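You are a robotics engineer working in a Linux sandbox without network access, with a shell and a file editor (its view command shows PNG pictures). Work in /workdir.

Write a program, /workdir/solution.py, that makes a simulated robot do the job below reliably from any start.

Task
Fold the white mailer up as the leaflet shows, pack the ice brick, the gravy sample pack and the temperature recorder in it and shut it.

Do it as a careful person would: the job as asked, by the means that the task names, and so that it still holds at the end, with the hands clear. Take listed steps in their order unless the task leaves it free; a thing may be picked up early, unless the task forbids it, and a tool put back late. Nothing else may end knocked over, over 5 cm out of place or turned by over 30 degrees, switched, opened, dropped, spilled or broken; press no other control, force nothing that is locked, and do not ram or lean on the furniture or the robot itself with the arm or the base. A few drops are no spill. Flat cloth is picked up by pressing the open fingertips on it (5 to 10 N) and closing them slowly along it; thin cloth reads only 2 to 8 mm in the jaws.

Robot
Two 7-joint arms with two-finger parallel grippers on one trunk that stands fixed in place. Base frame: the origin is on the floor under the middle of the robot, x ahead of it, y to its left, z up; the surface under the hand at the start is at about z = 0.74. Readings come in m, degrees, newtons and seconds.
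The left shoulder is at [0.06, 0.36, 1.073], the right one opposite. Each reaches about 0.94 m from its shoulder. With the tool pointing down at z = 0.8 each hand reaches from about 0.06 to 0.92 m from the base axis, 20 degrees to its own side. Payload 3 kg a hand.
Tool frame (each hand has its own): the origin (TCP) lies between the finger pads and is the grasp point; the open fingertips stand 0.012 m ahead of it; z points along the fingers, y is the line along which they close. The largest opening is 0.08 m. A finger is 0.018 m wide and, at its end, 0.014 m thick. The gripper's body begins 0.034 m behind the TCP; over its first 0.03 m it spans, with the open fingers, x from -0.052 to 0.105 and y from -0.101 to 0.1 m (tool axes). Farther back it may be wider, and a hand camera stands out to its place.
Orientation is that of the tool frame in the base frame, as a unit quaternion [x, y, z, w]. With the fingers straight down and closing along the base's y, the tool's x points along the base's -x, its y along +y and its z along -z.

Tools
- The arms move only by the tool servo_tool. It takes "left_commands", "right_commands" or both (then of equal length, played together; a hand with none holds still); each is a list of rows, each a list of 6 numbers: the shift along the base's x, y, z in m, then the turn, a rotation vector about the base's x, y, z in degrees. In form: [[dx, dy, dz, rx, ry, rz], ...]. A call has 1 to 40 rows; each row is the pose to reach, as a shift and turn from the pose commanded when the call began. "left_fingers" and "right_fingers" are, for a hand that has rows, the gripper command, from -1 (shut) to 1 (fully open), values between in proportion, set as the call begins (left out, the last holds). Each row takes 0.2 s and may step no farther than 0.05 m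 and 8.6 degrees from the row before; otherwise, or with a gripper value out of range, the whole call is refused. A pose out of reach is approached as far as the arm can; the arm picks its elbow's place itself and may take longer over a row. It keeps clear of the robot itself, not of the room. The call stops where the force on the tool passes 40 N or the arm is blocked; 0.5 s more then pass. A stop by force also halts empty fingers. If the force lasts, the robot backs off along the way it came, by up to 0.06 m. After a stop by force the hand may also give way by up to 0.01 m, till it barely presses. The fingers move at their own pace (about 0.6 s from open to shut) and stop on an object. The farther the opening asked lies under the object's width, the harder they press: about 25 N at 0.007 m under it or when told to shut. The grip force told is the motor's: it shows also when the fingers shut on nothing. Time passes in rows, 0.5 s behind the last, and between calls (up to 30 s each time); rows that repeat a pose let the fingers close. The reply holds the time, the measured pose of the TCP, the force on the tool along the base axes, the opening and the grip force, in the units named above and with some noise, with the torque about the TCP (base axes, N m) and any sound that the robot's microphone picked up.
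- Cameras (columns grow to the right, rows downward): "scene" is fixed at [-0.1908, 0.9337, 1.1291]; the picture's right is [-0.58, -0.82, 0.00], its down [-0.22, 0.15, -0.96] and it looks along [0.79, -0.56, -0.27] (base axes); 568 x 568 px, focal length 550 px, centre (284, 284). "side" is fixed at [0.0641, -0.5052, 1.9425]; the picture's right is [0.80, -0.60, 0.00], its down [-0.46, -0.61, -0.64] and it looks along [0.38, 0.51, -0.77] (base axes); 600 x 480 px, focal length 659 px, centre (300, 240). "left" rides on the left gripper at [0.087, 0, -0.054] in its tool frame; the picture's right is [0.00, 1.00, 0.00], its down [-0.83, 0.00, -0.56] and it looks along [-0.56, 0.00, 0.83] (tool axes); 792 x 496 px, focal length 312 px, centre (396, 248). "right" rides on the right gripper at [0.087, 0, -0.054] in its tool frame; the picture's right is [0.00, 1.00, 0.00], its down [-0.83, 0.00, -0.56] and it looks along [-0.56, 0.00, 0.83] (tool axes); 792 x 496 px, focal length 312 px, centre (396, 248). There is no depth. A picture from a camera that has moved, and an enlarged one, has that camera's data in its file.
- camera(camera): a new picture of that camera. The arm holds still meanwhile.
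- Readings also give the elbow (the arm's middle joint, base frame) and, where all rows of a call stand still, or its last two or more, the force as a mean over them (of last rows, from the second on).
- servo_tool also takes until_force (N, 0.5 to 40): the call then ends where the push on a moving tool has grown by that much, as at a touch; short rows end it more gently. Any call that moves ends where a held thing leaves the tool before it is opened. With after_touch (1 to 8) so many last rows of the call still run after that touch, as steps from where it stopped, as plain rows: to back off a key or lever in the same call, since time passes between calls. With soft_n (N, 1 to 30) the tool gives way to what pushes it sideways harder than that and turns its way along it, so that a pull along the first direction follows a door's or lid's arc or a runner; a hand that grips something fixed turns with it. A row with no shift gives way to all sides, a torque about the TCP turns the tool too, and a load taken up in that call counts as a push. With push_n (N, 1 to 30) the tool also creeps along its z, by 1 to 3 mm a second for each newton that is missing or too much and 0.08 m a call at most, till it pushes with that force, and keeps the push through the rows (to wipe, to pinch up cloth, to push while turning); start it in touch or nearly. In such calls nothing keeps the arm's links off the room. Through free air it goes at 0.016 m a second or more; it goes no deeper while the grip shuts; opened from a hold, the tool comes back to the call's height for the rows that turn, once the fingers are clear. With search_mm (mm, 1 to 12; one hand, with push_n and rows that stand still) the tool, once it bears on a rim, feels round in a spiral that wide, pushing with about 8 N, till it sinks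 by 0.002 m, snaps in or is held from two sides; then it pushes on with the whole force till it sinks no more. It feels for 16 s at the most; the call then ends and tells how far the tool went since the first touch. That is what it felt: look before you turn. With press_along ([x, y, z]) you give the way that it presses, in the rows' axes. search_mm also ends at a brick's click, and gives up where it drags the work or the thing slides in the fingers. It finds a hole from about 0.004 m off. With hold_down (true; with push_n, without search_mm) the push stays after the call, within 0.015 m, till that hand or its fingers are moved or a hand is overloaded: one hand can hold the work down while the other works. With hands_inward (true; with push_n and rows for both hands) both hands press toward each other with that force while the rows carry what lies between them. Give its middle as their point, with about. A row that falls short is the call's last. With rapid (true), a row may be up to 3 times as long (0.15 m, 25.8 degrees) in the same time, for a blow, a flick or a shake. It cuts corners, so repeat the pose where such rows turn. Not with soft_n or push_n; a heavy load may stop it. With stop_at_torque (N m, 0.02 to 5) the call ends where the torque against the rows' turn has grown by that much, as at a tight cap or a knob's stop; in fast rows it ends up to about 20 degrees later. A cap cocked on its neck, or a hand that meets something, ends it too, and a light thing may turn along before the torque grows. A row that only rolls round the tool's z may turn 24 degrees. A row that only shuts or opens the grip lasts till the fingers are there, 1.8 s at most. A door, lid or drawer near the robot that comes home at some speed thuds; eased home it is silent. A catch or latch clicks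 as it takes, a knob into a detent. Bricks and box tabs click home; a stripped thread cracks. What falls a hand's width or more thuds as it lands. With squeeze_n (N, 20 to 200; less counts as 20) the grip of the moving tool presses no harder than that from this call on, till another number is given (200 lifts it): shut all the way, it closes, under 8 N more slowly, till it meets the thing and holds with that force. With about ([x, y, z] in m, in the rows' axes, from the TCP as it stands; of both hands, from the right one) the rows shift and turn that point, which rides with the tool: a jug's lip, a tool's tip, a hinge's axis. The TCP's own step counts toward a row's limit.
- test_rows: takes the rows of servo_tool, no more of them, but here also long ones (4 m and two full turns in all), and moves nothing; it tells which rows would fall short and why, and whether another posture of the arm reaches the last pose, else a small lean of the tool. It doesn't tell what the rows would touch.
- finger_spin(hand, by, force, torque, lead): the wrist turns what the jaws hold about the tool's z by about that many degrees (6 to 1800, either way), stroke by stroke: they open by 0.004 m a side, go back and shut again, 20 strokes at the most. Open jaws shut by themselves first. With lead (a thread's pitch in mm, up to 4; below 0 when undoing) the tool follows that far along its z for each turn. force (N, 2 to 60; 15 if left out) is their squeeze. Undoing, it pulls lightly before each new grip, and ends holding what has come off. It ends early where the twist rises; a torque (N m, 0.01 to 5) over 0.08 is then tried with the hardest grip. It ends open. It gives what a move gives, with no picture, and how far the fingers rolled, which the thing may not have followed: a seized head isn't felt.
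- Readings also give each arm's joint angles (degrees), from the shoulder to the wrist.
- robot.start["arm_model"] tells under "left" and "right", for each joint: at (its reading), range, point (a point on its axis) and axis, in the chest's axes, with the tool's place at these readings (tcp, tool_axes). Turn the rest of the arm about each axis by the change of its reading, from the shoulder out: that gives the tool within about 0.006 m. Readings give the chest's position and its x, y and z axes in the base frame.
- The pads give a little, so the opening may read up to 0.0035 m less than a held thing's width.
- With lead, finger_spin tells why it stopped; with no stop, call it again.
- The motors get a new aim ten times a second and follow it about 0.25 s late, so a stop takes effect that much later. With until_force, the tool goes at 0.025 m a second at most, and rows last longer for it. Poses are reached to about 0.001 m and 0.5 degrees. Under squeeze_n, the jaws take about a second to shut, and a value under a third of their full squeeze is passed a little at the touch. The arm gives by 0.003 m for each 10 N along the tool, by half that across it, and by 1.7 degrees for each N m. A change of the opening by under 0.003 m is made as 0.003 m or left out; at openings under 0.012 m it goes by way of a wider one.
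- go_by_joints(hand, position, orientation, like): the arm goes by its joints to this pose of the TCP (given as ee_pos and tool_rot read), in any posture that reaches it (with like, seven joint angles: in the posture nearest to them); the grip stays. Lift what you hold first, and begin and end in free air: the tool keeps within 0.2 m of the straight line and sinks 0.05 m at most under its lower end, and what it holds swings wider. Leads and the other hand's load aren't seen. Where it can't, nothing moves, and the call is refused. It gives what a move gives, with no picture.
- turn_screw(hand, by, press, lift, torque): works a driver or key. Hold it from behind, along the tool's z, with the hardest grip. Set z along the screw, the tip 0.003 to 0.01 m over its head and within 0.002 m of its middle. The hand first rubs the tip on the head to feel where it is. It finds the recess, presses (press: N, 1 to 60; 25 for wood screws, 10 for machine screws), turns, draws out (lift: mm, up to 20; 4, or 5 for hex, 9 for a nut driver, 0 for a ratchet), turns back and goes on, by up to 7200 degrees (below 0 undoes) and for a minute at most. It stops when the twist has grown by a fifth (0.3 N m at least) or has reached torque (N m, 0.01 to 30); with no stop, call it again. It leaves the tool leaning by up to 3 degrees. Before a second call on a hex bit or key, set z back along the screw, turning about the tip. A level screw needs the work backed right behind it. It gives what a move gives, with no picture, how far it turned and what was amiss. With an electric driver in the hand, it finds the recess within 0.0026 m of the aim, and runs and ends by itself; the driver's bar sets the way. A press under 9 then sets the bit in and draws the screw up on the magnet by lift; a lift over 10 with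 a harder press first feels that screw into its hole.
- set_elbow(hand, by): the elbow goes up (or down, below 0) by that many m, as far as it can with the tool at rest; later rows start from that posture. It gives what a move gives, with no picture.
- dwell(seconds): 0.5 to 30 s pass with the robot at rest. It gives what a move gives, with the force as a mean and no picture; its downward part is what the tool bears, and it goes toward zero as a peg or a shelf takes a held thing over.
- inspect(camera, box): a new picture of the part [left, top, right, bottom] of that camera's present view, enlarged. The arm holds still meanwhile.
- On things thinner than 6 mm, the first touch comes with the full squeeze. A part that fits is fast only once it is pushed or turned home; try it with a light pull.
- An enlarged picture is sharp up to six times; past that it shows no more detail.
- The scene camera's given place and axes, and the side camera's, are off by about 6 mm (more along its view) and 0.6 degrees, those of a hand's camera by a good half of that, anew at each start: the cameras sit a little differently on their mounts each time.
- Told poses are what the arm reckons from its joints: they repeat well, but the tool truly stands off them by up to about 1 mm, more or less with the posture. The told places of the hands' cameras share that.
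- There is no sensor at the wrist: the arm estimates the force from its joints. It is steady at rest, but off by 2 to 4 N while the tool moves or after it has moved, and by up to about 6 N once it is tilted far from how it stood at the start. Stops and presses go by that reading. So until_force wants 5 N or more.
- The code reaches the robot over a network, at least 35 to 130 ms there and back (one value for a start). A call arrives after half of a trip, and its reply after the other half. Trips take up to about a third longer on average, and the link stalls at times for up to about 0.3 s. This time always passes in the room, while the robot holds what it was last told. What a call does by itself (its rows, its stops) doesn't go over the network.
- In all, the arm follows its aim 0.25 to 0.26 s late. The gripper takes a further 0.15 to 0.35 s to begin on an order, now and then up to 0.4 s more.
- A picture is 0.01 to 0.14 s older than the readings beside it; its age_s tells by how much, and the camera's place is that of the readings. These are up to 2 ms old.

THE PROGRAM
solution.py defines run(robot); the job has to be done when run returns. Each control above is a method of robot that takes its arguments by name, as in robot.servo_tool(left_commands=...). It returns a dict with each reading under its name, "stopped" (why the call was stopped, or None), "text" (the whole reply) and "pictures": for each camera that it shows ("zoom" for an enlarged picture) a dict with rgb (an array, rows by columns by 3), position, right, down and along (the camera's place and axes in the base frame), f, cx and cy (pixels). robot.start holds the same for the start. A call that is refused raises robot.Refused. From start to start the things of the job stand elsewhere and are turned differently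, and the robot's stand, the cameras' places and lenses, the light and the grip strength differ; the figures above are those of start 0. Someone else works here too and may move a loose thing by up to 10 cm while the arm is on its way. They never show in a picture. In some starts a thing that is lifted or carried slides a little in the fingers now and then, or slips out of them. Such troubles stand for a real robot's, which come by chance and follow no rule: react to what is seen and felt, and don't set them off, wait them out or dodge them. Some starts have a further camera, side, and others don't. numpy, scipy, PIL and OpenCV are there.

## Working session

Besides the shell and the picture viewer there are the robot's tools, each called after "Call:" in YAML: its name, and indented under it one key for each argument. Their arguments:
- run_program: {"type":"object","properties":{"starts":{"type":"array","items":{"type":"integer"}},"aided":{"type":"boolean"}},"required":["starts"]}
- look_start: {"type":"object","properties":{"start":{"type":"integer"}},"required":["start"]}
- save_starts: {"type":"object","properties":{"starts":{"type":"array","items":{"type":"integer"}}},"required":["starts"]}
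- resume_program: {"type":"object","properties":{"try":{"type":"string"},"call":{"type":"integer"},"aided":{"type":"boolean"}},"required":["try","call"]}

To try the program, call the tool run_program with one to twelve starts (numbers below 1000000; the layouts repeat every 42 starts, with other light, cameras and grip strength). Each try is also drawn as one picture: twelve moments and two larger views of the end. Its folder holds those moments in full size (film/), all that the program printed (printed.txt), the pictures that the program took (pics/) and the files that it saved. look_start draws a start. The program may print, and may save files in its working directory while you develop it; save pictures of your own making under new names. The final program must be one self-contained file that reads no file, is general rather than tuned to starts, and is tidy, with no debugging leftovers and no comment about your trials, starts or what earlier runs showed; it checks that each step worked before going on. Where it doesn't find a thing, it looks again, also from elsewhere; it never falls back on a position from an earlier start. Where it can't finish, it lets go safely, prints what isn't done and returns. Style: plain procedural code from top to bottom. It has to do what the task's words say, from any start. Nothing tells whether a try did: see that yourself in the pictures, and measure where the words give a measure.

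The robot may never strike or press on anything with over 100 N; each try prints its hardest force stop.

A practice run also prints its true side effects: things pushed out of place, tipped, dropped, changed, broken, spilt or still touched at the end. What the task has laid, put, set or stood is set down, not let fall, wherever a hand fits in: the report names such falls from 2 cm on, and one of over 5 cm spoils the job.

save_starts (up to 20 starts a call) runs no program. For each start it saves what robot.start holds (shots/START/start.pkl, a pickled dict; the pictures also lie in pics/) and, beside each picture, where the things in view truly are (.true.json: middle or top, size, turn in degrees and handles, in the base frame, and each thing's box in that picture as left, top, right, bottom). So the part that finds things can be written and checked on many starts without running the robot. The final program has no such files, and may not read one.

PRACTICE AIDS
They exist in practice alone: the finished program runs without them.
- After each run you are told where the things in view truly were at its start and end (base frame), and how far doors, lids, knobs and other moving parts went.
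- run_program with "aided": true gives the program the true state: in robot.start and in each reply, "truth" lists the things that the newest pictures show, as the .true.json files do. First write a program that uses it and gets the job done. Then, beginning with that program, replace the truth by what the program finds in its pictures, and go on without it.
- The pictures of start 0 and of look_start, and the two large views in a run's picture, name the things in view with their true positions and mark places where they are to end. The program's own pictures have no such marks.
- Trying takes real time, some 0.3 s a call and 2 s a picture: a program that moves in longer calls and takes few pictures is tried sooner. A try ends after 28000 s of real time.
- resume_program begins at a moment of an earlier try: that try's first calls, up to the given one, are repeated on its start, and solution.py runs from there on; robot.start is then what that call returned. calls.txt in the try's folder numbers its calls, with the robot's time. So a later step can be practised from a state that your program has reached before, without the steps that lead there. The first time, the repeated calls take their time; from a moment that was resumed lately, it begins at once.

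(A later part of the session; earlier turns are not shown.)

```bash
cd /workdir && wc -l dev/sol.py && sed -n 1,420p dev/sol.py
```

```text
1520 dev/sol.py
"""Folds the white mailer, packs the ice brick, the gravy sample and the recorder in it and shuts it.

Lengths are in mm and angles in degrees. The mailer's frame has its origin on the table under the middle of
its floor, X toward the lid and Y to the left; its place is [x, y, turn] in the base frame. A hand's pose is
[x, y, z, yaw, tilt about x, tilt about y] in the base frame. Card springs back by about 40 %, so each
crease is folded well past the angle that it is to keep and held there for a while.
"""
import re
from contextlib import suppress
from itertools import islice
from types import SimpleNamespace

import cv2
import numpy as np
from scipy.ndimage import map_coordinates
from scipy.optimize import least_squares
from scipy.spatial.transform import Rotation


def V(*values):
    return np.array(values, float)


LEFT, RIGHT = HANDS = ('left', 'right')
SIGN = {LEFT: 1, RIGHT: -1}
OTHER = {LEFT: RIGHT, RIGHT: LEFT}
SHOULDER = {LEFT: V(60, 360), RIGHT: V(60, -360)}
DOWN = Rotation.from_quat([0, 1, 0, 0])
TABLE = 740.0
TIP = 12.6                  # from the TCP to the fingertips
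HOME = {hand: V(470, 420 * k, TABLE + 300, -90 * k, 0, 0) for hand, k in SIGN.items()}
ELBOW_OUT = 20.0            # angle of the upper arm's roll joint
OVERVIEWS = (V(420, -120, TABLE + 400, 0, 0, 0), V(470, -260, TABLE + 380, 20, 0, 0), V(560, -60, TABLE + 380, 0, 0, 0))

HALF_CARD = 1.5
HALF_FLOOR = 58.9           # from the middle of the floor to the creases of the front and the back wall
SIDE_CREASE = 98.3
WALL = 69.0                 # height of the walls
LID = 114.8
FRONT_GRIP = 70.0           # how far from its middle a hand pinches the front wall

# Where the arms reach the mailer well for each part of the work.
CREASE_PLACE = V(520, 160, -50)
PUSH_PLACE = V(525, 140, -65)
SIDE_PLACE = {RIGHT: V(530, 135, 0), LEFT: V(545, 30, 0)}
PACK_PLACE = V(545, 80, 0)

# Each item's size, and its place in the mailer: X, Y and the height that it lies on.
ICE, GRAVY, RECORDER = 'ice brick', 'gravy sample pack', 'temperature recorder'
SIZE = {ICE: V(104, 52, 17), GRAVY: V(85, 52, 17), RECORDER: V(72, 36, 16)}
BERTH = {ICE: V(4, 28, 3), GRAVY: V(3, -28, 3), RECORDER: V(3, 0, 20)}

S = SimpleNamespace()       # what the program knows of the robot and the work


class Setback(Exception):
    """A step went wrong and may be tried again."""


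class OutOfReach(Setback):
    """A hand did not get where it was sent."""


class Failure(Exception):
    """The job cannot be finished."""


# ---------------------------------------------------------------- the blank

def blank_panels():
    """For each panel: its parent, a point on its crease, the crease's axis, its range and its flat outline."""
    def box(x0, x1, y0, y1):
        return [(x0, y0), (x1, y0), (x1, y1), (x0, y1)]

    ear = [(62, 95), (126, 95), (124, 125), (110, 150), (66, 150), (62, 146)]
    wing = [(131, 87), (236, 87), (216, 147), (178, 147), (155, 129), (141, 114), (133, 100)]
    tuck = [(242.7, -83.5), (288, -83.5), (300, -78), (305, -66), (305, 66), (300, 78), (288, 83.5), (242.7, 83.5)]
    panels = {
        'floor': (None, None, None, None, box(-58.9, 58.9, -98.3, 98.3)),
        'front': ('floor', (-58.9, 0), (0, 1), (0, 105), box(-127.7, -58.9, -95, 95)),
        'back': ('floor', (58.9, 0), (0, -1), (0, 110), box(58.9, 127.9, -95, 95)),
        'lid': ('back', (127.9, 0), (0, -1), (-5, 95), box(127.9, 242.7, -87, 87)),
        'tuck': ('lid', (242.7, 0), (0, -1), (0, 110), tuck)}
    for side, k in SIGN.items():
        for name, parent, y, limits, outline in (
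                ('outer', 'floor', 98.3, (0, 90), box(-60.5, 60.5, 98.3, 167.3)),
                ('top', f'{side} outer', 167.3, (0, 95), box(-56.5, 56.5, 167.3, 173.8)),
                ('inner', f'{side} top', 173.8, (0, 95), [(-56.5, 173.8), (56.5, 173.8), (54, 242), (-54, 242)]),
                ('back ear', 'back', 95, (-50, 120), ear),
                ('front ear', 'front', 95, (-20, 120), [(-x, y) for x, y in ear[::-1]]),
                ('wing', 'lid', 87, (0, 125), wing)):
            panels[f'{side} {name}'] = (parent, (0, y * k), (k, 0), limits, [(x, y * k) for x, y in outline[::k]])
    return panels


PANELS = blank_panels()
INDEX = {name: i for i, name in enumerate(PANELS)}


def blank_map():
    """The flat blank as a picture of panel numbers, two pixels to the mm."""
    flat = np.full((1300, 1300), -1, np.int32)
    for name, (*_, outline) in PANELS.items():
        cv2.fillPoly(flat, [np.round(2 * np.array(outline) + 650).astype(np.int32)], INDEX[name])
    return flat


FLAT = blank_map()


def panel_at(xy):
    column, row = np.moveaxis(np.clip(np.round(2 * xy + 650), 0, 1299).astype(int), -1, 0)
    return FLAT[row, column]


def blank_rim():
    """Points along the edges of all panels: the panel, the point, the way along the edge, and whether it is cut."""
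    rows = []
    for name, (*_, outline) in PANELS.items():
        corners = np.array(outline, float)
        for a, b in zip(corners, np.roll(corners, -1, 0)):
            length = np.linalg.norm(b - a)
            count = max(1, round(length / 6))
            rows += [(INDEX[name], *(a + (b - a) * (i + 0.5) / count), *((b - a) / length)) for i in range(count)]
    rows = np.array(rows)
    outward = rows[:, [4, 3]] * [1, -1]
    return SimpleNamespace(panel=rows[:, 0].astype(int), point=rows[:, 1:3], along=rows[:, 3:5], outward=outward,
                           cut=panel_at(rows[:, 1:3] + 0.9 * outward) < 0)


RIM = blank_rim()


def unit(angle):
    return V(np.cos(np.radians(angle)), np.sin(np.radians(angle)))


def turned(xy, angle):
    c, s = unit(angle)
    return np.asarray(xy, float) @ [[c, s], [-s, c]]


def wrap(angle, middle=0.0):
    return (angle - middle + 180) % 360 - 180 + middle


def panel_frames(place, folds):
    """The rotations and origins that take each panel from the flat blank to the base frame."""
    turns = Rotation.from_rotvec([(0, 0, place[2])] + [V(*PANELS[n][2], 0) * folds[n] for n in list(PANELS)[1:]],
                                 degrees=True).as_matrix()
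    axes, origins = [turns[0]], [V(place[0], place[1], TABLE + HALF_CARD)]
    for turn, (parent, point, *_) in zip(turns[1:], list(PANELS.values())[1:]):
        crease, i = V(*point, 0), INDEX[parent]
        axes.append(axes[i] @ turn)
        origins.append(origins[i] + axes[i] @ (crease - turn @ crease))
    return np.array(axes), np.array(origins)


def rim_points(place, folds):
    """The rim's points in the base frame, with the axes of their panels."""
    axes, origins = (a[RIM.panel] for a in panel_frames(place, folds))
    return origins + np.einsum('nij,nj->ni', axes[:, :, :2], RIM.point), axes


def expect(**folds):
    """Notes the angles that these creases should now have; the next look measures them."""
    for name, angle in folds.items():
        S.folds[name] = angle
        S.unsure.add(name)


# ---------------------------------------------------------------- poses

def rotation(q):
    return Rotation.from_rotvec([q[4], q[5], 0], degrees=True) * Rotation.from_euler('z', q[3], degrees=True) * DOWN


def as_pose(position, orientation, near_yaw):
    turn = orientation * DOWN.inv()
    up = turn.apply([0, 0, 1])
    sine = np.hypot(up[0], up[1])
    tilt = V(-up[1], up[0], 0) / max(sine, 1e-9) * np.degrees(np.arctan2(sine, up[2]))
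    yaw = (Rotation.from_rotvec(tilt, degrees=True).inv() * turn).as_rotvec(degrees=True)[2]
    return V(*position, wrap(yaw, near_yaw), *tilt[:2])


def offset(x, y, z=0.0):
    """A shift along the mailer's axes, to be added to a pose."""
    return V(*turned((x, y), S.place[2]), z, 0, 0, 0)


def spot(x, y, z):
    return V(*S.place[:2], TABLE) + offset(x, y, z)[:3]


def in_mailer(point):
    return turned(point[:2] - S.place[:2], -S.place[2])


def pose(hand, x, y, z, camera, lean=0.0, toward=0.0, at=(0, 0, 0)):
    """The pose that has the tool's point `at` on (x, y, z) of the mailer's frame.

    Upright, the hand has its camera toward the direction `camera`; then its wrist leans to the direction `toward`.
    """
    q = V(*spot(x, y, z), wrap(S.place[2] + camera + 180, -60 * SIGN[hand]), *(lean * unit(S.place[2] + toward + 90)))
    q[:3] -= rotation(q).apply(at)
    return q


def level(hand, toward, lean, x=0.0, y=0.0, z=0.0):
    """A nearly level hand with its camera on top, its wrist toward a direction and its fingertips on (x, y, z)."""
    return pose(hand, x, y, z, toward + 180, lean, toward, (0, 0, TIP))


def touching(q, panel, x, y, folds, gap=0.0, off=0.0):
    """Pose q, shifted till its fingertips touch the outer face of a panel at the point (x, y) of the flat blank."""
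    axes, origin = (a[INDEX[panel]] for a in panel_frames(S.place, {**S.folds, **folds}))
    normal = -axes[:, 2]
    corners = rotation(q).apply([(a, b * (gap / 2 + 14), TIP) for a in (-9, 9) for b in (-1, 1)])
    middle = corners.mean(0)
    stand_off = HALF_CARD + off - ((corners - middle) @ normal).min()
    return V(*(origin + axes @ V(x, y, 0) - middle + normal * stand_off), *q[3:])


def swung(q, centre, turn):
    """Pose q, turned about a point by a rotation vector given in the mailer's axes."""
    turn = Rotation.from_rotvec(offset(*turn)[:3], degrees=True)
    return as_pose(centre + turn.apply(q[:3] - centre), turn * rotation(q), q[3])


# ---------------------------------------------------------------- moving

def measured(hand):
    return as_pose(1000 * np.array(S.reply[f'{hand}_ee_pos']), Rotation.from_quat(S.reply[f'{hand}_tool_rot']),
                   S.pose[hand][3])


def opening(hand):
    return 1000 * S.reply[f'{hand}_finger_gap']


def force(hand):
    return np.array(S.reply[f'{hand}_contact_force'], float)


def note(reply):
    S.reply = reply
    S.clicks += sum(line.count('click') for line in reply['text'].split('\n') if line.startswith('heard'))


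def dwell(seconds):
    note(S.robot.dwell(seconds=seconds))


def rows_for(hand, poses):
    start = S.pose[hand]
    back = rotation(start).inv()
    return [[float(v) for v in (*((q - start)[:3] / 1000), *(rotation(q) * back).as_rotvec(degrees=True))] for q in poses]


def in_steps(ways, step, turn):
    """Splits the hands' ways, which are played together, into steps of at most that length and turn."""
    steps = {hand: [S.pose[hand]] for hand in ways}
    for i in range(max(map(len, ways.values()))):
        legs = {hand: (steps[hand][-1], way[min(i, len(way) - 1)]) for hand, way in ways.items()}
        count = max(max(np.linalg.norm((b - a)[:3]) / step, np.linalg.norm((b - a)[3:]) / turn) for a, b in legs.values())
        for hand, (a, b) in legs.items():
            steps[hand] += list(np.linspace(a, b, max(1, int(np.ceil(count - 1e-6))) + 1)[1:])
    return {hand: poses[1:] for hand, poses in steps.items()}


def move(ways, gaps=None, step=40.0, turn=8.0, rest=0, **options):
    """Takes the hands through their lists of poses. Returns False where a touch that was asked for ended the move."""
    steps = {hand: poses + poses[-1:] * rest for hand, poses in in_steps(ways, step, turn).items()}
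    fingers = {f'{hand}_fingers': gap / 40 - 1 for hand, gap in (gaps or {}).items() if gap is not None}
    while any(steps.values()):
        rows = {f'{hand}_commands': rows_for(hand, poses[:40]) for hand, poses in steps.items()}
        note(S.robot.servo_tool(**rows, **fingers, **options))
        stopped = S.reply['stopped']
        if stopped:
            for hand in HANDS if 'limit' in stopped else steps:
                S.pose[hand] = measured(hand)
            if 'held thing' in stopped and not S.job[LEFT if 'left hand' in stopped else RIGHT]:
                row = int(re.search(r'row (\d+)', stopped)[1])
                steps = in_steps({hand: poses[row - 1:] for hand, poses in steps.items()}, step, turn)
                continue
            if 'until_force' in options and 'limit' not in stopped:
                return False
            raise Setback(stopped)
        for hand, poses in steps.items():
            S.pose[hand], steps[hand] = poses[:40][-1], poses[40:]
        for hand in steps:
            if f'{hand} hand out of reach' in S.reply['text']:
                miss, S.pose[hand] = measured(hand) - S.pose[hand], measured(hand)
                if np.linalg.norm(miss[:3]) > 6 or np.linalg.norm(miss[3:]) > 5:
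                    raise OutOfReach(f'the {hand} hand cannot get there')
                steps = in_steps(steps, step, turn) if steps[hand] else steps
    return True


def go(hand, way, gap=None, **options):
    return move({hand: np.atleast_2d(way)}, {hand: gap}, **options)


def jaws(hand, gap):
    go(hand, S.pose[hand], gap, rest=4)


def raised(q, height):
    return V(q[0], q[1], max(q[2], TABLE + height), *q[3:])


def travel(hand, q, gap=None, height=150.0, **options):
    """Goes up to a safe height, across, and down onto q, the last part slowly."""
    height = max(height, S.pose[hand][2] - TABLE, q[2] - TABLE)
    near = raised(q, min(height, q[2] - TABLE + 25))
    way = [raised(S.pose[hand], height), raised(q, height)] + [near + (q - near) * t for t in (0, 0.4, 0.7, 0.9, 1)]
    go(hand, way, gap, **options)


def visit(hand, q, gap=None):
    """Rises, drawing in a stretched arm, then goes straight to a pose in free air."""
    if np.abs(q - S.pose[hand]).max() > 0.1 or (gap is not None and abs(gap - opening(hand)) > 3):
        up = raised(S.pose[hand], q[2] - TABLE)
        wrist = up[:2] - rotation(up).apply([0, 0, 210])[:2] - SHOULDER[hand]
        up[:2] -= wrist * max(0, 1 - 730 / np.linalg.norm(wrist))
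        try:
            go(hand, [up, q], gap, rest=1)
        except OutOfReach:
            go(hand, q, gap, rest=1)


def elbow_error(hand):
    return ELBOW_OUT - S.reply[f'{hand}_joint angles'][2]


def mind_posture(hand):
    """With the tool in free air, swings the elbow to a little outside the arm's plane, which leaves the other arm room."""
    q = S.pose[hand]
    for _ in range(4):
        like, error = np.array(S.reply[f'{hand}_joint angles'], float), elbow_error(hand)
        if abs(error) < 8:
            break
        if abs(error) > 75:
            like[1] *= np.cos(np.radians(like[2]))
        else:
            error = np.clip(error, -30, 30)
        like[[0, 2]] += -error, error
        try:
            note(S.robot.go_by_joints(hand=hand, position=(q[:3] / 1000).tolist(), orientation=rotation(q).as_quat().tolist(),
                                      like=like.tolist()))
        except S.robot.Refused:
            break


def go_home(hand):
    visit(hand, HOME[hand])
    mind_posture(hand)


def can_reach(hand, poses):
    way = [raised(poses[0], 200), *poses]
    return 'fall short' not in S.robot.test_rows(**{f'{hand}_commands': rows_for(hand, way)})['text']


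def press(hand, x, y, camera, lean, toward, newtons, preload=0.0, height=150.0):
    """Holds the card down at (x, y) with the open fingertips, pushing it toward the front by the preload only."""
    def standing(z):
        q = pose(hand, x, y, z, camera, lean, toward)
        corners = rotation(q).apply([(a, b, TIP) for a in (-9, 9) for b in (-54, 54)])
        q[:3] -= corners[corners[:, 2] < corners[:, 2].min() + 0.05].mean(0)
        return q

    travel(hand, standing(11), 80, height, rest=2)
    idle = force(hand)
    S.job[hand] = 'press'
    go(hand, standing(1.5), step=2)
    # A pressing arm also pushes away from its shoulder: slant the press against that, then trim what is left.
    outward = S.pose[hand][:2] - SHOULDER[hand]
    wanted = preload * unit(S.place[2] + 180)
    slant = (wanted - 0.25 * newtons * outward / np.linalg.norm(outward)) / 26
    go(hand, S.pose[hand], rest=7, push_n=newtons, press_along=[*map(float, slant), -1])
    trim = (wanted + (force(hand) - idle)[:2]) / 3
    go(hand, S.pose[hand] + V(*trim, 0, 0, 0, 0), step=0.7, rest=4, push_n=newtons, hold_down=True, press_along=[0, 0, -1])
    S.pose[hand] = measured(hand)
    S.easing = [V(*-wanted / 3, 1), V(*-(slant * 26 / 3 + trim), 10), V(*-(slant * 26 / 3 + trim), 30)]


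def unpress(hand):
    """Eases the push and lifts the hand. The card may jerk as it comes free, which stops the arm but does no harm."""
    S.job[hand] = None
    try:
        go(hand, [S.pose[hand] + V(*shift, 0, 0, 0) for shift in S.easing], step=5, rest=2)
        S.pose[hand] = measured(hand)
    except Setback:
        go(hand, S.pose[hand] + offset(0, 0, 20), step=5, rest=2)


def withdraw():
    """Lets go of everything, backs both hands away along their fingers and takes them home."""
    for hand in sorted(HANDS, key=lambda h: S.job[h] is not None):
        for _ in range(3):
            try:
                if S.job[hand] in SIZE:
                    set_down()
                elif S.job[hand] == 'press':
                    unpress(hand)
                elif S.job[hand] == 'front':
                    release_front(hand)
                elif S.job[hand] == 'side':
                    release_side(hand)
                else:
                    jaws(hand, 40 if 1.5 < opening(hand) < 40 else None)
                    back = rotation(S.pose[hand]).apply([0, 0, -1]) * np.clip(TABLE + 290 - S.pose[hand][2], 0, 90)
                    go(hand, S.pose[hand] + V(*back, 0, 0, 0), step=15)
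                go_home(hand)
                break
            except Setback:
                S.job[hand] = None
```

```bash
cd /workdir && sed -n 420,900p dev/sol.py
```

```text
# ---------------------------------------------------------------- pictures

def camera_frame(view):
    """The place and the axes of a picture's camera, corrected by how it was found to sit on its mount."""
    mount = S.mount[view.hand]
    return view.position + mount[:3] @ view.axes, Rotation.from_rotvec(mount[3:], degrees=True).as_matrix() @ view.axes


def project(view, points):
    eye, axes = camera_frame(view)
    local = (points - eye) @ axes.T
    return view.centre + view.focal * local[..., :2] / np.maximum(local[..., 2:], 1.0)


def rays(view, pixels):
    return np.c_[(pixels - view.centre) / view.focal, np.ones(len(pixels))] @ camera_frame(view)[1]


def on_level(view, pixels, height):
    """Where the rays through these pixels meet the level at a height over the table."""
    eye, directions = camera_frame(view)[0], rays(view, pixels)
    return eye[:2] + directions[:, :2] * (TABLE + height - eye[2]) / np.minimum(directions[:, 2:], -1e-3)


def sample(image, pixels, outside=np.nan):
    return map_coordinates(image, [pixels[..., 1], pixels[..., 0]], order=1, cval=outside)


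def table_grid(xs, ys):
    return np.stack(np.meshgrid(xs, ys, [TABLE], indexing='ij'), -1)[:, :, 0]


def robot_mask(view):
    """The part of a picture that the camera's own fingers and the other arm may hide."""
    eye, axes = camera_frame(view)
    mask = np.zeros(view.rgb.shape[:2], np.uint8)
    for hand in HANDS:
        q, half = measured(hand), opening(hand) / 2
        balls = [(0, k * (half + y), z, r) for k in (-1, 1) for y, z, r in ((7, 4, 14), (10, -9, 14), (16, -22, 16), (22, -34, 18))]
        if hand != view.hand:
            balls += [(0, y, z, 34) for y in range(-80, 81, 32) for z in (-56, -85)] + [(87, 0, -54, 24), (-42, 0, -62, 24)]
            balls += [(0, 0, z, 65) for z in (-140, -190, -240)]
        centres = q[:3] + rotation(q).apply(np.array(balls, float)[:, :3])
        radii = [ball[3] for ball in balls]
        if hand != view.hand:
            centres = np.r_[centres, np.linspace(centres[-1], 1000 * np.array(S.reply[f'{hand}_elbow']), 8)]
            radii += [80] * 8
        for centre, radius in zip(centres, radii):
            depth = (centre - eye) @ axes[2]
            if depth > radius:
                size = view.focal * radius * np.sqrt(np.linalg.norm(centre - eye) / depth) / depth
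                cv2.circle(mask, tuple(int(v) for v in project(view, centre)), int(size), 1, -1)
    return mask > 0


def take_picture(hand):
    """A picture of a hand's camera, with `white`: how much bluer than the brown table each pixel is."""
    picture = S.robot.camera(camera=hand)['pictures'][hand]
    view = SimpleNamespace(hand=hand, rgb=picture['rgb'].astype(np.float32), position=1000 * np.array(picture['position']),
                           axes=np.array([picture['right'], picture['down'], picture['along']], float),
                           focal=picture['f'], centre=V(picture['cx'], picture['cy']) - 0.5)
    view.hidden = robot_mask(view)
    if hand not in S.brown:
        pixels = project(view, table_grid(range(410, 880, 8), range(-270, 600, 8))).reshape(-1, 2)
        colours = np.stack([sample(np.where(view.hidden, np.nan, view.rgb[..., c]), pixels) for c in range(3)], 1)
        colours = colours[~np.isnan(colours[:, 0])]
        blueness = colours[:, 2] / (colours[:, 0] + 1)
        S.brown[hand] = np.median(colours[np.abs(blueness - np.percentile(blueness, 20)) < 0.05], 0)
    red, _, blue = S.brown[hand]
    view.white = cv2.GaussianBlur(view.rgb[..., 2] - view.rgb[..., 0] * blue / red, (0, 0), 0.7) / red
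    view.white[view.hidden] = np.nan
    return view


# ---------------------------------------------------------------- finding the mailer

def edge_pixels(view, place, folds):
    """Where the rim of the faces that are turned to the camera lies in a picture, and the way out of each face."""
    eye = camera_frame(view)[0]
    points, axes = rim_points(place, folds)
    facing = np.sign(((eye - points) * axes[:, :, 2]).sum(1))[:, None]
    points = points + HALF_CARD * facing * axes[:, :, 2]
    pixels = project(view, points)
    along = project(view, points + np.einsum('nij,nj->ni', axes[:, :, :2], RIM.along)) - pixels
    normals = along[:, ::-1] * [-1, 1] * facing / (np.linalg.norm(along, axis=1, keepdims=True) + 1e-9)
    return points, np.einsum('nij,nj->ni', axes[:, :, :2], RIM.outward), pixels, normals


def first_hits(view, pixels, place, folds):
    """The panel that each pixel shows (-1 for none) and how deep it lies."""
    axes, origins = panel_frames(place, folds)
    eye = np.einsum('pij,pi->pj', axes, camera_frame(view)[0] - origins)[:, None]
    directions = rays(view, pixels) @ axes
    depths = (HALF_CARD * np.sign(eye[..., 2]) - eye[..., 2]) / (directions[..., 2] + 1e-12)
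    hit = panel_at(eye[..., :2] + depths[..., None] * directions[..., :2]) == np.arange(len(axes))[:, None]
    depths = np.where(hit & (depths > 0), depths, np.inf)
    return np.where(np.isfinite(depths.min(0)), depths.argmin(0), -1), depths.min(0)


def visible_edges(view, place, folds):
    """The rim points at which white card should border on the table or on its own dark cut edge."""
    points, outward, pixels, normals = edge_pixels(view, place, folds)
    inside, depth_inside = first_hits(view, pixels - 1.5 * normals, place, folds)
    beyond, depth_beyond = first_hits(view, pixels + 3 * normals, place, folds)
    sight = camera_frame(view)[0] - points
    cut_width = 2 * HALF_CARD * view.focal * (sight * outward).sum(1) / (sight ** 2).sum(1)
    dark_cut = RIM.cut & (cut_width > 1.2) & (depth_beyond > depth_inside + 6)
    chosen = np.flatnonzero((inside == RIM.panel) & ((beyond < 0) | dark_cut))
    return chosen, pixels[chosen], normals[chosen]


def edge_strengths(view, place, folds):
    """For each rim point that should show as an edge, how clearly it does, from 0 to 1."""
    _, pixels, normals = visible_edges(view, place, folds)
    inside, near, far = (sample(view.white, pixels + d * normals) for d in (-2, 1.2, 2.5))
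    contrast = inside - np.minimum(near, far)
    return np.clip(contrast[~np.isnan(contrast)] / 0.12, 0, 1)


def search_places(view, place, folds, reach, swing, step):
    """Yields distinct places within that reach and swing of the given one, first where the outline fits best."""
    points, outward, *_ = edge_pixels(view, place, folds)
    chosen = np.flatnonzero(first_hits(view, project(view, points + (step + 2) * outward), place, folds)[0] < 0)
    chosen = chosen[::len(chosen) // 120 + 1]
    pairs = np.array([points[chosen] + k * 0.8 * step * outward[chosen] for k in (-1, 1)]) - V(*place[:2], 0)
    shifts = table_grid(*[np.arange(-reach, reach + 1, step)] * 2).reshape(-1, 3) + V(*place[:2], -TABLE)
    white = np.clip(view.white, 0, 0.25)
    places, scores = [], []
    for turn in np.arange(-swing, swing + 0.1, step / 3):
        spun = np.concatenate([turned(pairs[..., :2], turn), pairs[..., 2:]], -1)
        inside, beyond = sample(white, project(view, spun[:, None] + shifts[:, None]))
        places.append(shifts + V(0, 0, place[2] + turn))
        scores.append(np.nansum(inside - beyond, 1))
    places, scores = np.concatenate(places), np.concatenate(scores)
    while True:
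        best = places[scores.argmax()]
        yield best
        scores[(np.abs(places - best) < (20, 20, 10)).all(1)] = -np.inf


def likely_places(view, reach, swing):
    yield S.place
    for place in islice(search_places(view, S.place, S.folds, reach, swing, 13), 5):
        yield next(search_places(view, place, S.folds, 16, 5, 4))


def search_fold(view, place, folds, name):
    """The angle of one crease that fits a picture best; where it does not show, the expected one."""
    low, high = PANELS[name][3]
    angles = np.r_[folds[name], np.arange(low, high + 0.1, 1 if name in ('back', 'lid') else 2.5)]
    scores = [(edge_strengths(view, place, {**folds, name: a}) - 0.45).sum() for a in angles]
    return angles[np.argmax(scores - np.minimum(0.12 * np.abs(angles - folds[name]), 2.5))]


def match_edges(view, place, folds, reach):
    """Pairs rim points with the nearest fall from white to dark in a picture."""
    chosen, pixels, normals = visible_edges(view, place, folds)
    steps = np.arange(-reach - 1, reach + 1.1, 0.5)
    profiles = sample(view.white, pixels[:, None] + steps[:, None] * normals[:, None])
    falls, steps = profiles[:, :-2] - profiles[:, 2:], steps[1:-1]
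    peaks = 1 + np.argmax(np.nan_to_num(falls * np.exp(-0.5 * (steps / reach) ** 2))[:, 1:-1], 1)
    before, at, after = (falls[np.arange(len(peaks)), peaks + i] for i in (-1, 0, 1))
    good = (at > 0.025) & (at >= before) & (at > after) & ~np.isnan(profiles.sum(1))
    shifts = steps[peaks][good] + 0.25 * (before - after)[good] / (before - 2 * at + after)[good]
    return chosen[good], pixels[good] + shifts[:, None] * normals[good], normals[good]


def edge_errors(view, place, folds, matches):
    chosen, found, normals = matches
    return ((edge_pixels(view, place, folds)[2][chosen] - found) * normals).sum(1)


def refine(view, place, folds, names):
    """Fits the mailer's place and the angles of the named creases to the edges in a picture."""
    start = values = V(*place, *(folds[name] for name in names))

    def state(x):
        return x[:3], {**folds, **dict(zip(names, x[3:]))}

    for reach in (7, 4, 2.5):
        matches = match_edges(view, *state(values), reach)
        values = least_squares(lambda x: np.r_[edge_errors(view, *state(x), matches), (x - start) / 6], values,
                               loss='cauchy', f_scale=reach / 4, max_nfev=8).x
    return state(values)


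def agreement(view, place, folds):
    strengths = edge_strengths(view, place, folds)
    return strengths.sum() / max(len(strengths), 60)


def fit_mailer(view, reach=130, swing=35):
    """Finds the mailer in a picture, near where it was or else farther off. Returns whether it was found."""
    loose = S.unsure - S.bound | ({'lid'} if S.bound else set())
    names = [name for name in PANELS if name in loose]
    for place in likely_places(view, reach, swing):
        folds = dict(S.folds)
        for _ in range(2):
            for name in names:
                folds[name] = search_fold(view, place, folds, name)
            place, folds = refine(view, place, folds, names)
        if agreement(view, place, folds) > 0.65:
            S.place, S.folds, S.unsure = place, folds, set()
            return True
    return False


def above(hand):
    """A lookout over the mailer, on the hand's own side of it."""
    turn = np.clip(S.place[2], -65, 0) if hand == RIGHT else 0
    x, y = S.place[:2] + turned((10, 175 * SIGN[hand]), turn)
    return V(min(x, S.leaflet[0] - 140), y, TABLE + 300, turn - 90 * SIGN[hand], 0, 0)


def beside(hand):
    """A lookout beside the mailer for a hand that works level."""
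    return pose(hand, 0, 262 * SIGN[hand], 190, -90 * SIGN[hand], 76, 90 * SIGN[hand])


def look(hand, lookout=None):
    """Measures the mailer's place and its unsure creases, if need be from further lookouts. Returns the picture."""
    if S.job[OTHER[hand]] is None:
        go_home(OTHER[hand])
    high = above(hand) + V(0, 40 * SIGN[hand], 90, 0, 0, 0)
    for q in (above(hand) if lookout is None else lookout, high, high + V(-130, -60 * SIGN[hand], 0, 60 * SIGN[hand], 0, 0)):
        with suppress(OutOfReach):
            visit(hand, q, 80)
            if q[2] > TABLE + 250:
                mind_posture(hand)
        view = take_picture(hand)
        if fit_mailer(view):
            if S.job[OTHER[hand]] == 'front':
                update_grip(OTHER[hand])
            return view
    raise Setback('the mailer is not to be made out')


def check_unmoved(hand):
    """Makes sure, from where the hand is, that the mailer still lies where it was last seen."""
    place = S.place
    if not fit_mailer(take_picture(hand)) or np.abs(S.place - place).max() > 7:
        raise Setback('the mailer has moved')
    S.place = place


def calibrate(views):
    """Finds how the hand cameras sit on their mounts, from several pictures of the flat blank."""
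    def errors(x, matches):
        S.place, S.mount = x[:3], {LEFT: x[3:9], RIGHT: x[9:]}
        edges = [edge_errors(view, S.place, S.folds, m) for view, m in zip(views, matches)]
        return np.concatenate(edges + [x[3:] / np.tile([3, 3, 3, 0.35, 0.35, 0.35], 2)])

    values = V(*S.place, *S.mount[LEFT], *S.mount[RIGHT])
    for reach in (10, 5, 2.5, 2.5):
        matches = [match_edges(view, S.place, S.folds, reach) for view in views]
        values = least_squares(errors, values, args=(matches,), loss='cauchy', f_scale=reach / 4, max_nfev=12).x
        errors(values, matches)
    return min(agreement(view, S.place, S.folds) for view in views) > 0.8


# ---------------------------------------------------------------- finding the items and the table

def item_colours(view, name):
    """The pixels of an item's telling colour, and all pixels that may belong to it."""
    red, green, blue = np.moveaxis(np.log((cv2.GaussianBlur(view.rgb, (0, 0), 0.8) + 8) / (S.brown[view.hand] + 8)), -1, 0)
    if name == ICE:
        telling = whole = (blue - red > 1.1) & (blue - green > 0.5)
    elif name == GRAVY:
        telling = (green - red > 0.65) & (blue - green < 0.4)
        whole = (blue - red > 0.25) & ~((blue - red > 0.8) & (blue - green > 0.5))
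    else:
        telling = whole = (red - blue > 0.4) & (red - green > 0.12)
    return telling & ~view.hidden, whole & ~view.hidden


def fit_outline(view, pixels, size):
    """Fits a block that lies on the table to a patch. Returns its [x, y, yaw] and the misfit in mm."""
    hull = cv2.convexHull(pixels.astype(np.float32))[:, 0]
    middle, sides, angle = cv2.minAreaRect(on_level(view, hull, size[2] / 2).astype(np.float32))
    directions = np.array([unit(a) for a in range(0, 360, 10)]).T
    corners = np.array([(x, y, z) for x in (-0.5, 0.5) for y in (-0.5, 0.5) for z in (0, 1)]) * (size - [2, 2, 0])

    def errors(x):
        block = np.c_[x[:2] + turned(corners[:, :2], x[2]), TABLE + corners[:, 2]]
        return (project(view, block) @ directions).max(0) - (hull @ directions).max(0)

    fit = least_squares(errors, V(*middle, angle + 90 * (sides[0] < sides[1])))
    distance = np.linalg.norm(V(*fit.x[:2], TABLE) - view.position)
    return fit.x, np.sqrt(np.mean(fit.fun ** 2)) * distance / view.focal


def fit_item(view, name):
    """Where an item lies on the table in a picture, or None."""
    telling, whole = item_colours(view, name)
    rows, columns = np.nonzero(whole)
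    pixels = np.c_[columns, rows].astype(float)
    if name == GRAVY:
        for shift in ((0, 0), (3, 3), (-3, 3), (3, -3), (-3, -3)):
            pixels = pixels[first_hits(view, pixels + shift, S.place, S.folds)[0] < 0]
        whole = np.zeros_like(whole)
        whole[pixels[:, 1].astype(int), pixels[:, 0].astype(int)] = True
    whole = cv2.morphologyEx(cv2.morphologyEx(whole.astype(np.uint8), cv2.MORPH_CLOSE, np.ones((3, 3))),
                             cv2.MORPH_OPEN, np.ones((3, 3)))
    labels = cv2.connectedComponents(whole)[1]
    counts = np.bincount(labels[telling], minlength=2)
    best, least = None, 4.5
    for label in 1 + np.argsort(-counts[1:])[:8]:
        if counts[label] >= 8:
            item, misfit = fit_outline(view, np.argwhere(labels == label)[:, ::-1], SIZE[name])
            if misfit < least and 200 < item[0] < 1000 and abs(item[1]) < 550:
                best, least = item, misfit
    return best


def find_item(name, first=None):
    """Looks for an item from a first pose, then from higher up, then over the whole table."""
    lookouts = [] if first is None else [first, raised(first, 300)]
    for q in lookouts + list(OVERVIEWS):
        go(RIGHT, [raised(S.pose[RIGHT], q[2] - TABLE), raised(q, S.pose[RIGHT][2] - TABLE), q], 80, rest=1)
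        item = fit_item(take_picture(RIGHT), name)
        if item is not None:
            S.items[name] = item
            return q is first
    raise Failure(f'the {name} is not to be found')


def measure_table(view):
    """Finds the table's front and right edges and the near corner of the leaflet's stand."""
    xs, ys = np.arange(200, 900, 4), np.arange(-560, 560, 4)
    pixels = project(view, table_grid(xs, ys))
    white = sample(view.white, pixels)
    brown = np.abs(white) < 0.11
    S.table_corner = V(xs[np.argmax(brown[:, (ys > -270) & (ys < -60)].mean(1) > 0.6)],
                       ys[np.argmax(brown[(xs > 420) & (xs < 700)].mean(0) > 0.6)])
    card = first_hits(view, pixels.reshape(-1, 2), S.place, S.folds)[0].reshape(white.shape) >= 0
    foreign = (white > 0.15) & ~cv2.dilate(card.astype(np.uint8), np.ones((7, 7))).astype(bool) & (xs[:, None] > 560) & (ys > 150)
    rows, columns = np.nonzero(cv2.morphologyEx(foreign.astype(np.uint8), cv2.MORPH_OPEN, np.ones((4, 4))))
    S.leaflet = V(xs[rows.min()], ys[columns.min()]) - 8 if len(rows) else V(xs[-1], ys[-1])


def survey():
    """Finds the blank, the items, the table's edges and the leaflet, and calibrates the cameras on the blank."""
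    for overview in OVERVIEWS:
        move({LEFT: [HOME[LEFT]], RIGHT: [overview]}, {LEFT: 80, RIGHT: 80}, rest=1)
        views = [take_picture(RIGHT)]
        if fit_mailer(views[0], 210, 180):
            break
    else:
        raise Setback('the mailer is not to be found')
    S.place[2] = wrap(S.place[2])
    measure_table(views[0])
    for hand in (LEFT, RIGHT):
        near = V(max(S.place[0] - 110, 400), S.place[1] + 50 if hand == LEFT else min(S.place[1] - 50, 150), TABLE + 300, 0, 0, 0)
        for q in (near, above(hand)):
            visit(hand, q)
            views.append(take_picture(hand))
        go_home(LEFT)
    if not calibrate(views):
        raise Setback('the pictures of the blank disagree')
    S.items = {name: item for name in SIZE if (item := fit_item(views[0], name)) is not None}
    return True


# ---------------------------------------------------------------- handling the items

def item_corners(name, item):
    return item[:2] + turned([(x, y) for x in (-0.5, 0.5) for y in (-0.5, 0.5)] * SIZE[name][:2], item[2])


def grasp_pose(name):
    """The fingers astride an item's upper half; near the end of the arm's reach the wrist leans to the shoulder."""
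    x, y, yaw = S.items[name]
    inward = SHOULDER[RIGHT] - (x, y)
    lean = np.clip((np.linalg.norm(inward) - 770) / 4, 0, 25) * V(-inward[1], inward[0]) / np.linalg.norm(inward)
    q = V(x, y, TABLE + SIZE[name][2] - 9 + 0.35 * np.linalg.norm(lean), wrap(2 * yaw, 60) / 2, *lean)
    q[:3] -= rotation(q).apply([0, 0, TIP])
    return q


def check_held(name):
    if abs(opening(RIGHT) - SIZE[name][1]) > 5:
        S.job[RIGHT] = None
        raise Setback(f'the {name} is not in the fingers')


def pick(name):
    """Takes an item across its width and lifts it just over the others."""
    if name not in S.items:
        find_item(name)
    for _ in range(4):
        hover = grasp_pose(name) + V(0, 0, 75, 0, 0, 0)
        if find_item(name, hover) and np.linalg.norm(grasp_pose(name)[:2] - hover[:2]) < 20:
            break
    q = grasp_pose(name)
    go(RIGHT, q + V(0, 0, 22, 0, 0, 0), step=20)
    if not go(RIGHT, q, step=4, until_force=12):
        raise Setback(f'the fingers met something over the {name}')
    jaws(RIGHT, SIZE[name][1] - 8)
    S.job[RIGHT] = name
    del S.items[name]
    check_held(name)
    go(RIGHT, q + V(0, 0, 28, 0, 0, 0), step=12)
    check_held(name)


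def set_down():
    """Lowers the held item onto the table beside the mailer, and lets go of it."""
    name, q = S.job[RIGHT], S.pose[RIGHT]
    check_held(name)
    if q[2] > TABLE + 60 or (S.locked and (np.abs(in_mailer(q)) < 130).all()):
        q = pose(RIGHT, -20, -220, 112, 180)
        go(RIGHT, [raised(S.pose[RIGHT], 112), q, q + offset(0, 0, -65)], step=20)
    go(RIGHT, V(*q[:2], TABLE + SIZE[name][2] - 9 + TIP, *q[3:]), step=4, until_force=7)
    check_held(name)
    jaws(RIGHT, min(SIZE[name][1] + 12, 80))
    S.job[RIGHT], S.items[name] = None, V(*q[:2], q[3])
    go(RIGHT, S.pose[RIGHT] + V(0, 0, 70, 0, 0, 0), step=20)


def work_edge():
    """The y up to which the blank and the hands sweep the table."""
    places = route(S.place, off_leaflet(CREASE_PLACE)) + route(off_leaflet(CREASE_PLACE), push_place())
    return min(-205, min(rim_points(place, S.folds)[0][:, 1].min() for place in places) - 15)


def in_the_way(name, edge):
    return item_corners(name, S.items[name])[:, 1].max() > edge or grasp_pose(name)[4:].any()


def move_aside(name, edge):
    """Lays an item, lengthwise, on a free spot near the table's right edge."""
    y = max(S.table_corner[1] + 40, edge - 45)
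    xs = np.arange(max(S.table_corner[0] + 75, 380), 790, 10)
    if S.job[RIGHT] != name:
        pick(name)
    room = [min([135] + [np.linalg.norm(item[:2] - (x, y)) for item in S.items.values()]) for x in xs]
    x = xs[np.argmax(room - 0.01 * xs)]
    # The item rolls upright between the pads, but keeps the hand's lean about the line along which they close.
    pitch = turned(S.pose[RIGHT][4:], -S.pose[RIGHT][3])[1]
    go(RIGHT, V(x, y, S.pose[RIGHT][2], 0, 0, pitch), step=30)
    set_down()
    S.aside.add(name)
    return True


def clear_table():
    edge = work_edge()
    go_home(LEFT)
    for name in SIZE:
        if name not in S.items:
            find_item(name)
    for name in sorted(SIZE, key=lambda n: S.items[n][1]):
        if name not in S.aside and in_the_way(name, edge):
            achieve(move_aside, None, name, edge)
    return True


def pack(name):
    """Brings an item over the right wall and lowers it along the lid, as deep as the hand goes in."""
    x, y, _ = BERTH[name]
    release_front(LEFT, RIGHT)
    go_home(LEFT)
    pick(name)
    if S.pose[RIGHT][4:].any():
        move_aside(name, -205)
        pick(name)
    go(RIGHT, pose(RIGHT, -20, -290, S.pose[RIGHT][2] - TABLE, 180), step=30)
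    check_held(name)
    go(RIGHT, [pose(RIGHT, -20, -275, 112, 180), pose(RIGHT, -20, y, 112, 180)], step=30)
    check_held(name)
    go(RIGHT, [pose(RIGHT, x - 6, y, 112, 180), pose(RIGHT, x, y, 106, 180)], step=8)
    depth = max(39, BERTH[name][2] + SIZE[name][2] - 9 + TIP + 1)
    if any(go(RIGHT, pose(RIGHT, x, y, depth, 180), step=5, until_force=8) for _ in range(2)) and name == ICE:
        go(RIGHT, pose(RIGHT, x + 3, y, depth, 180), step=1.5, rest=1)      # leaves room for the tuck flap
    if S.pose[RIGHT][2] > TABLE + 55:
        raise Setback(f'the {name} does not go in')
    jaws(RIGHT, SIZE[name][1] + 9)
    S.job[RIGHT] = None
    go(RIGHT, [S.pose[RIGHT] + offset(-5, 0, 5), raised(S.pose[RIGHT] + offset(-15, 0), 130)], step=20)
```

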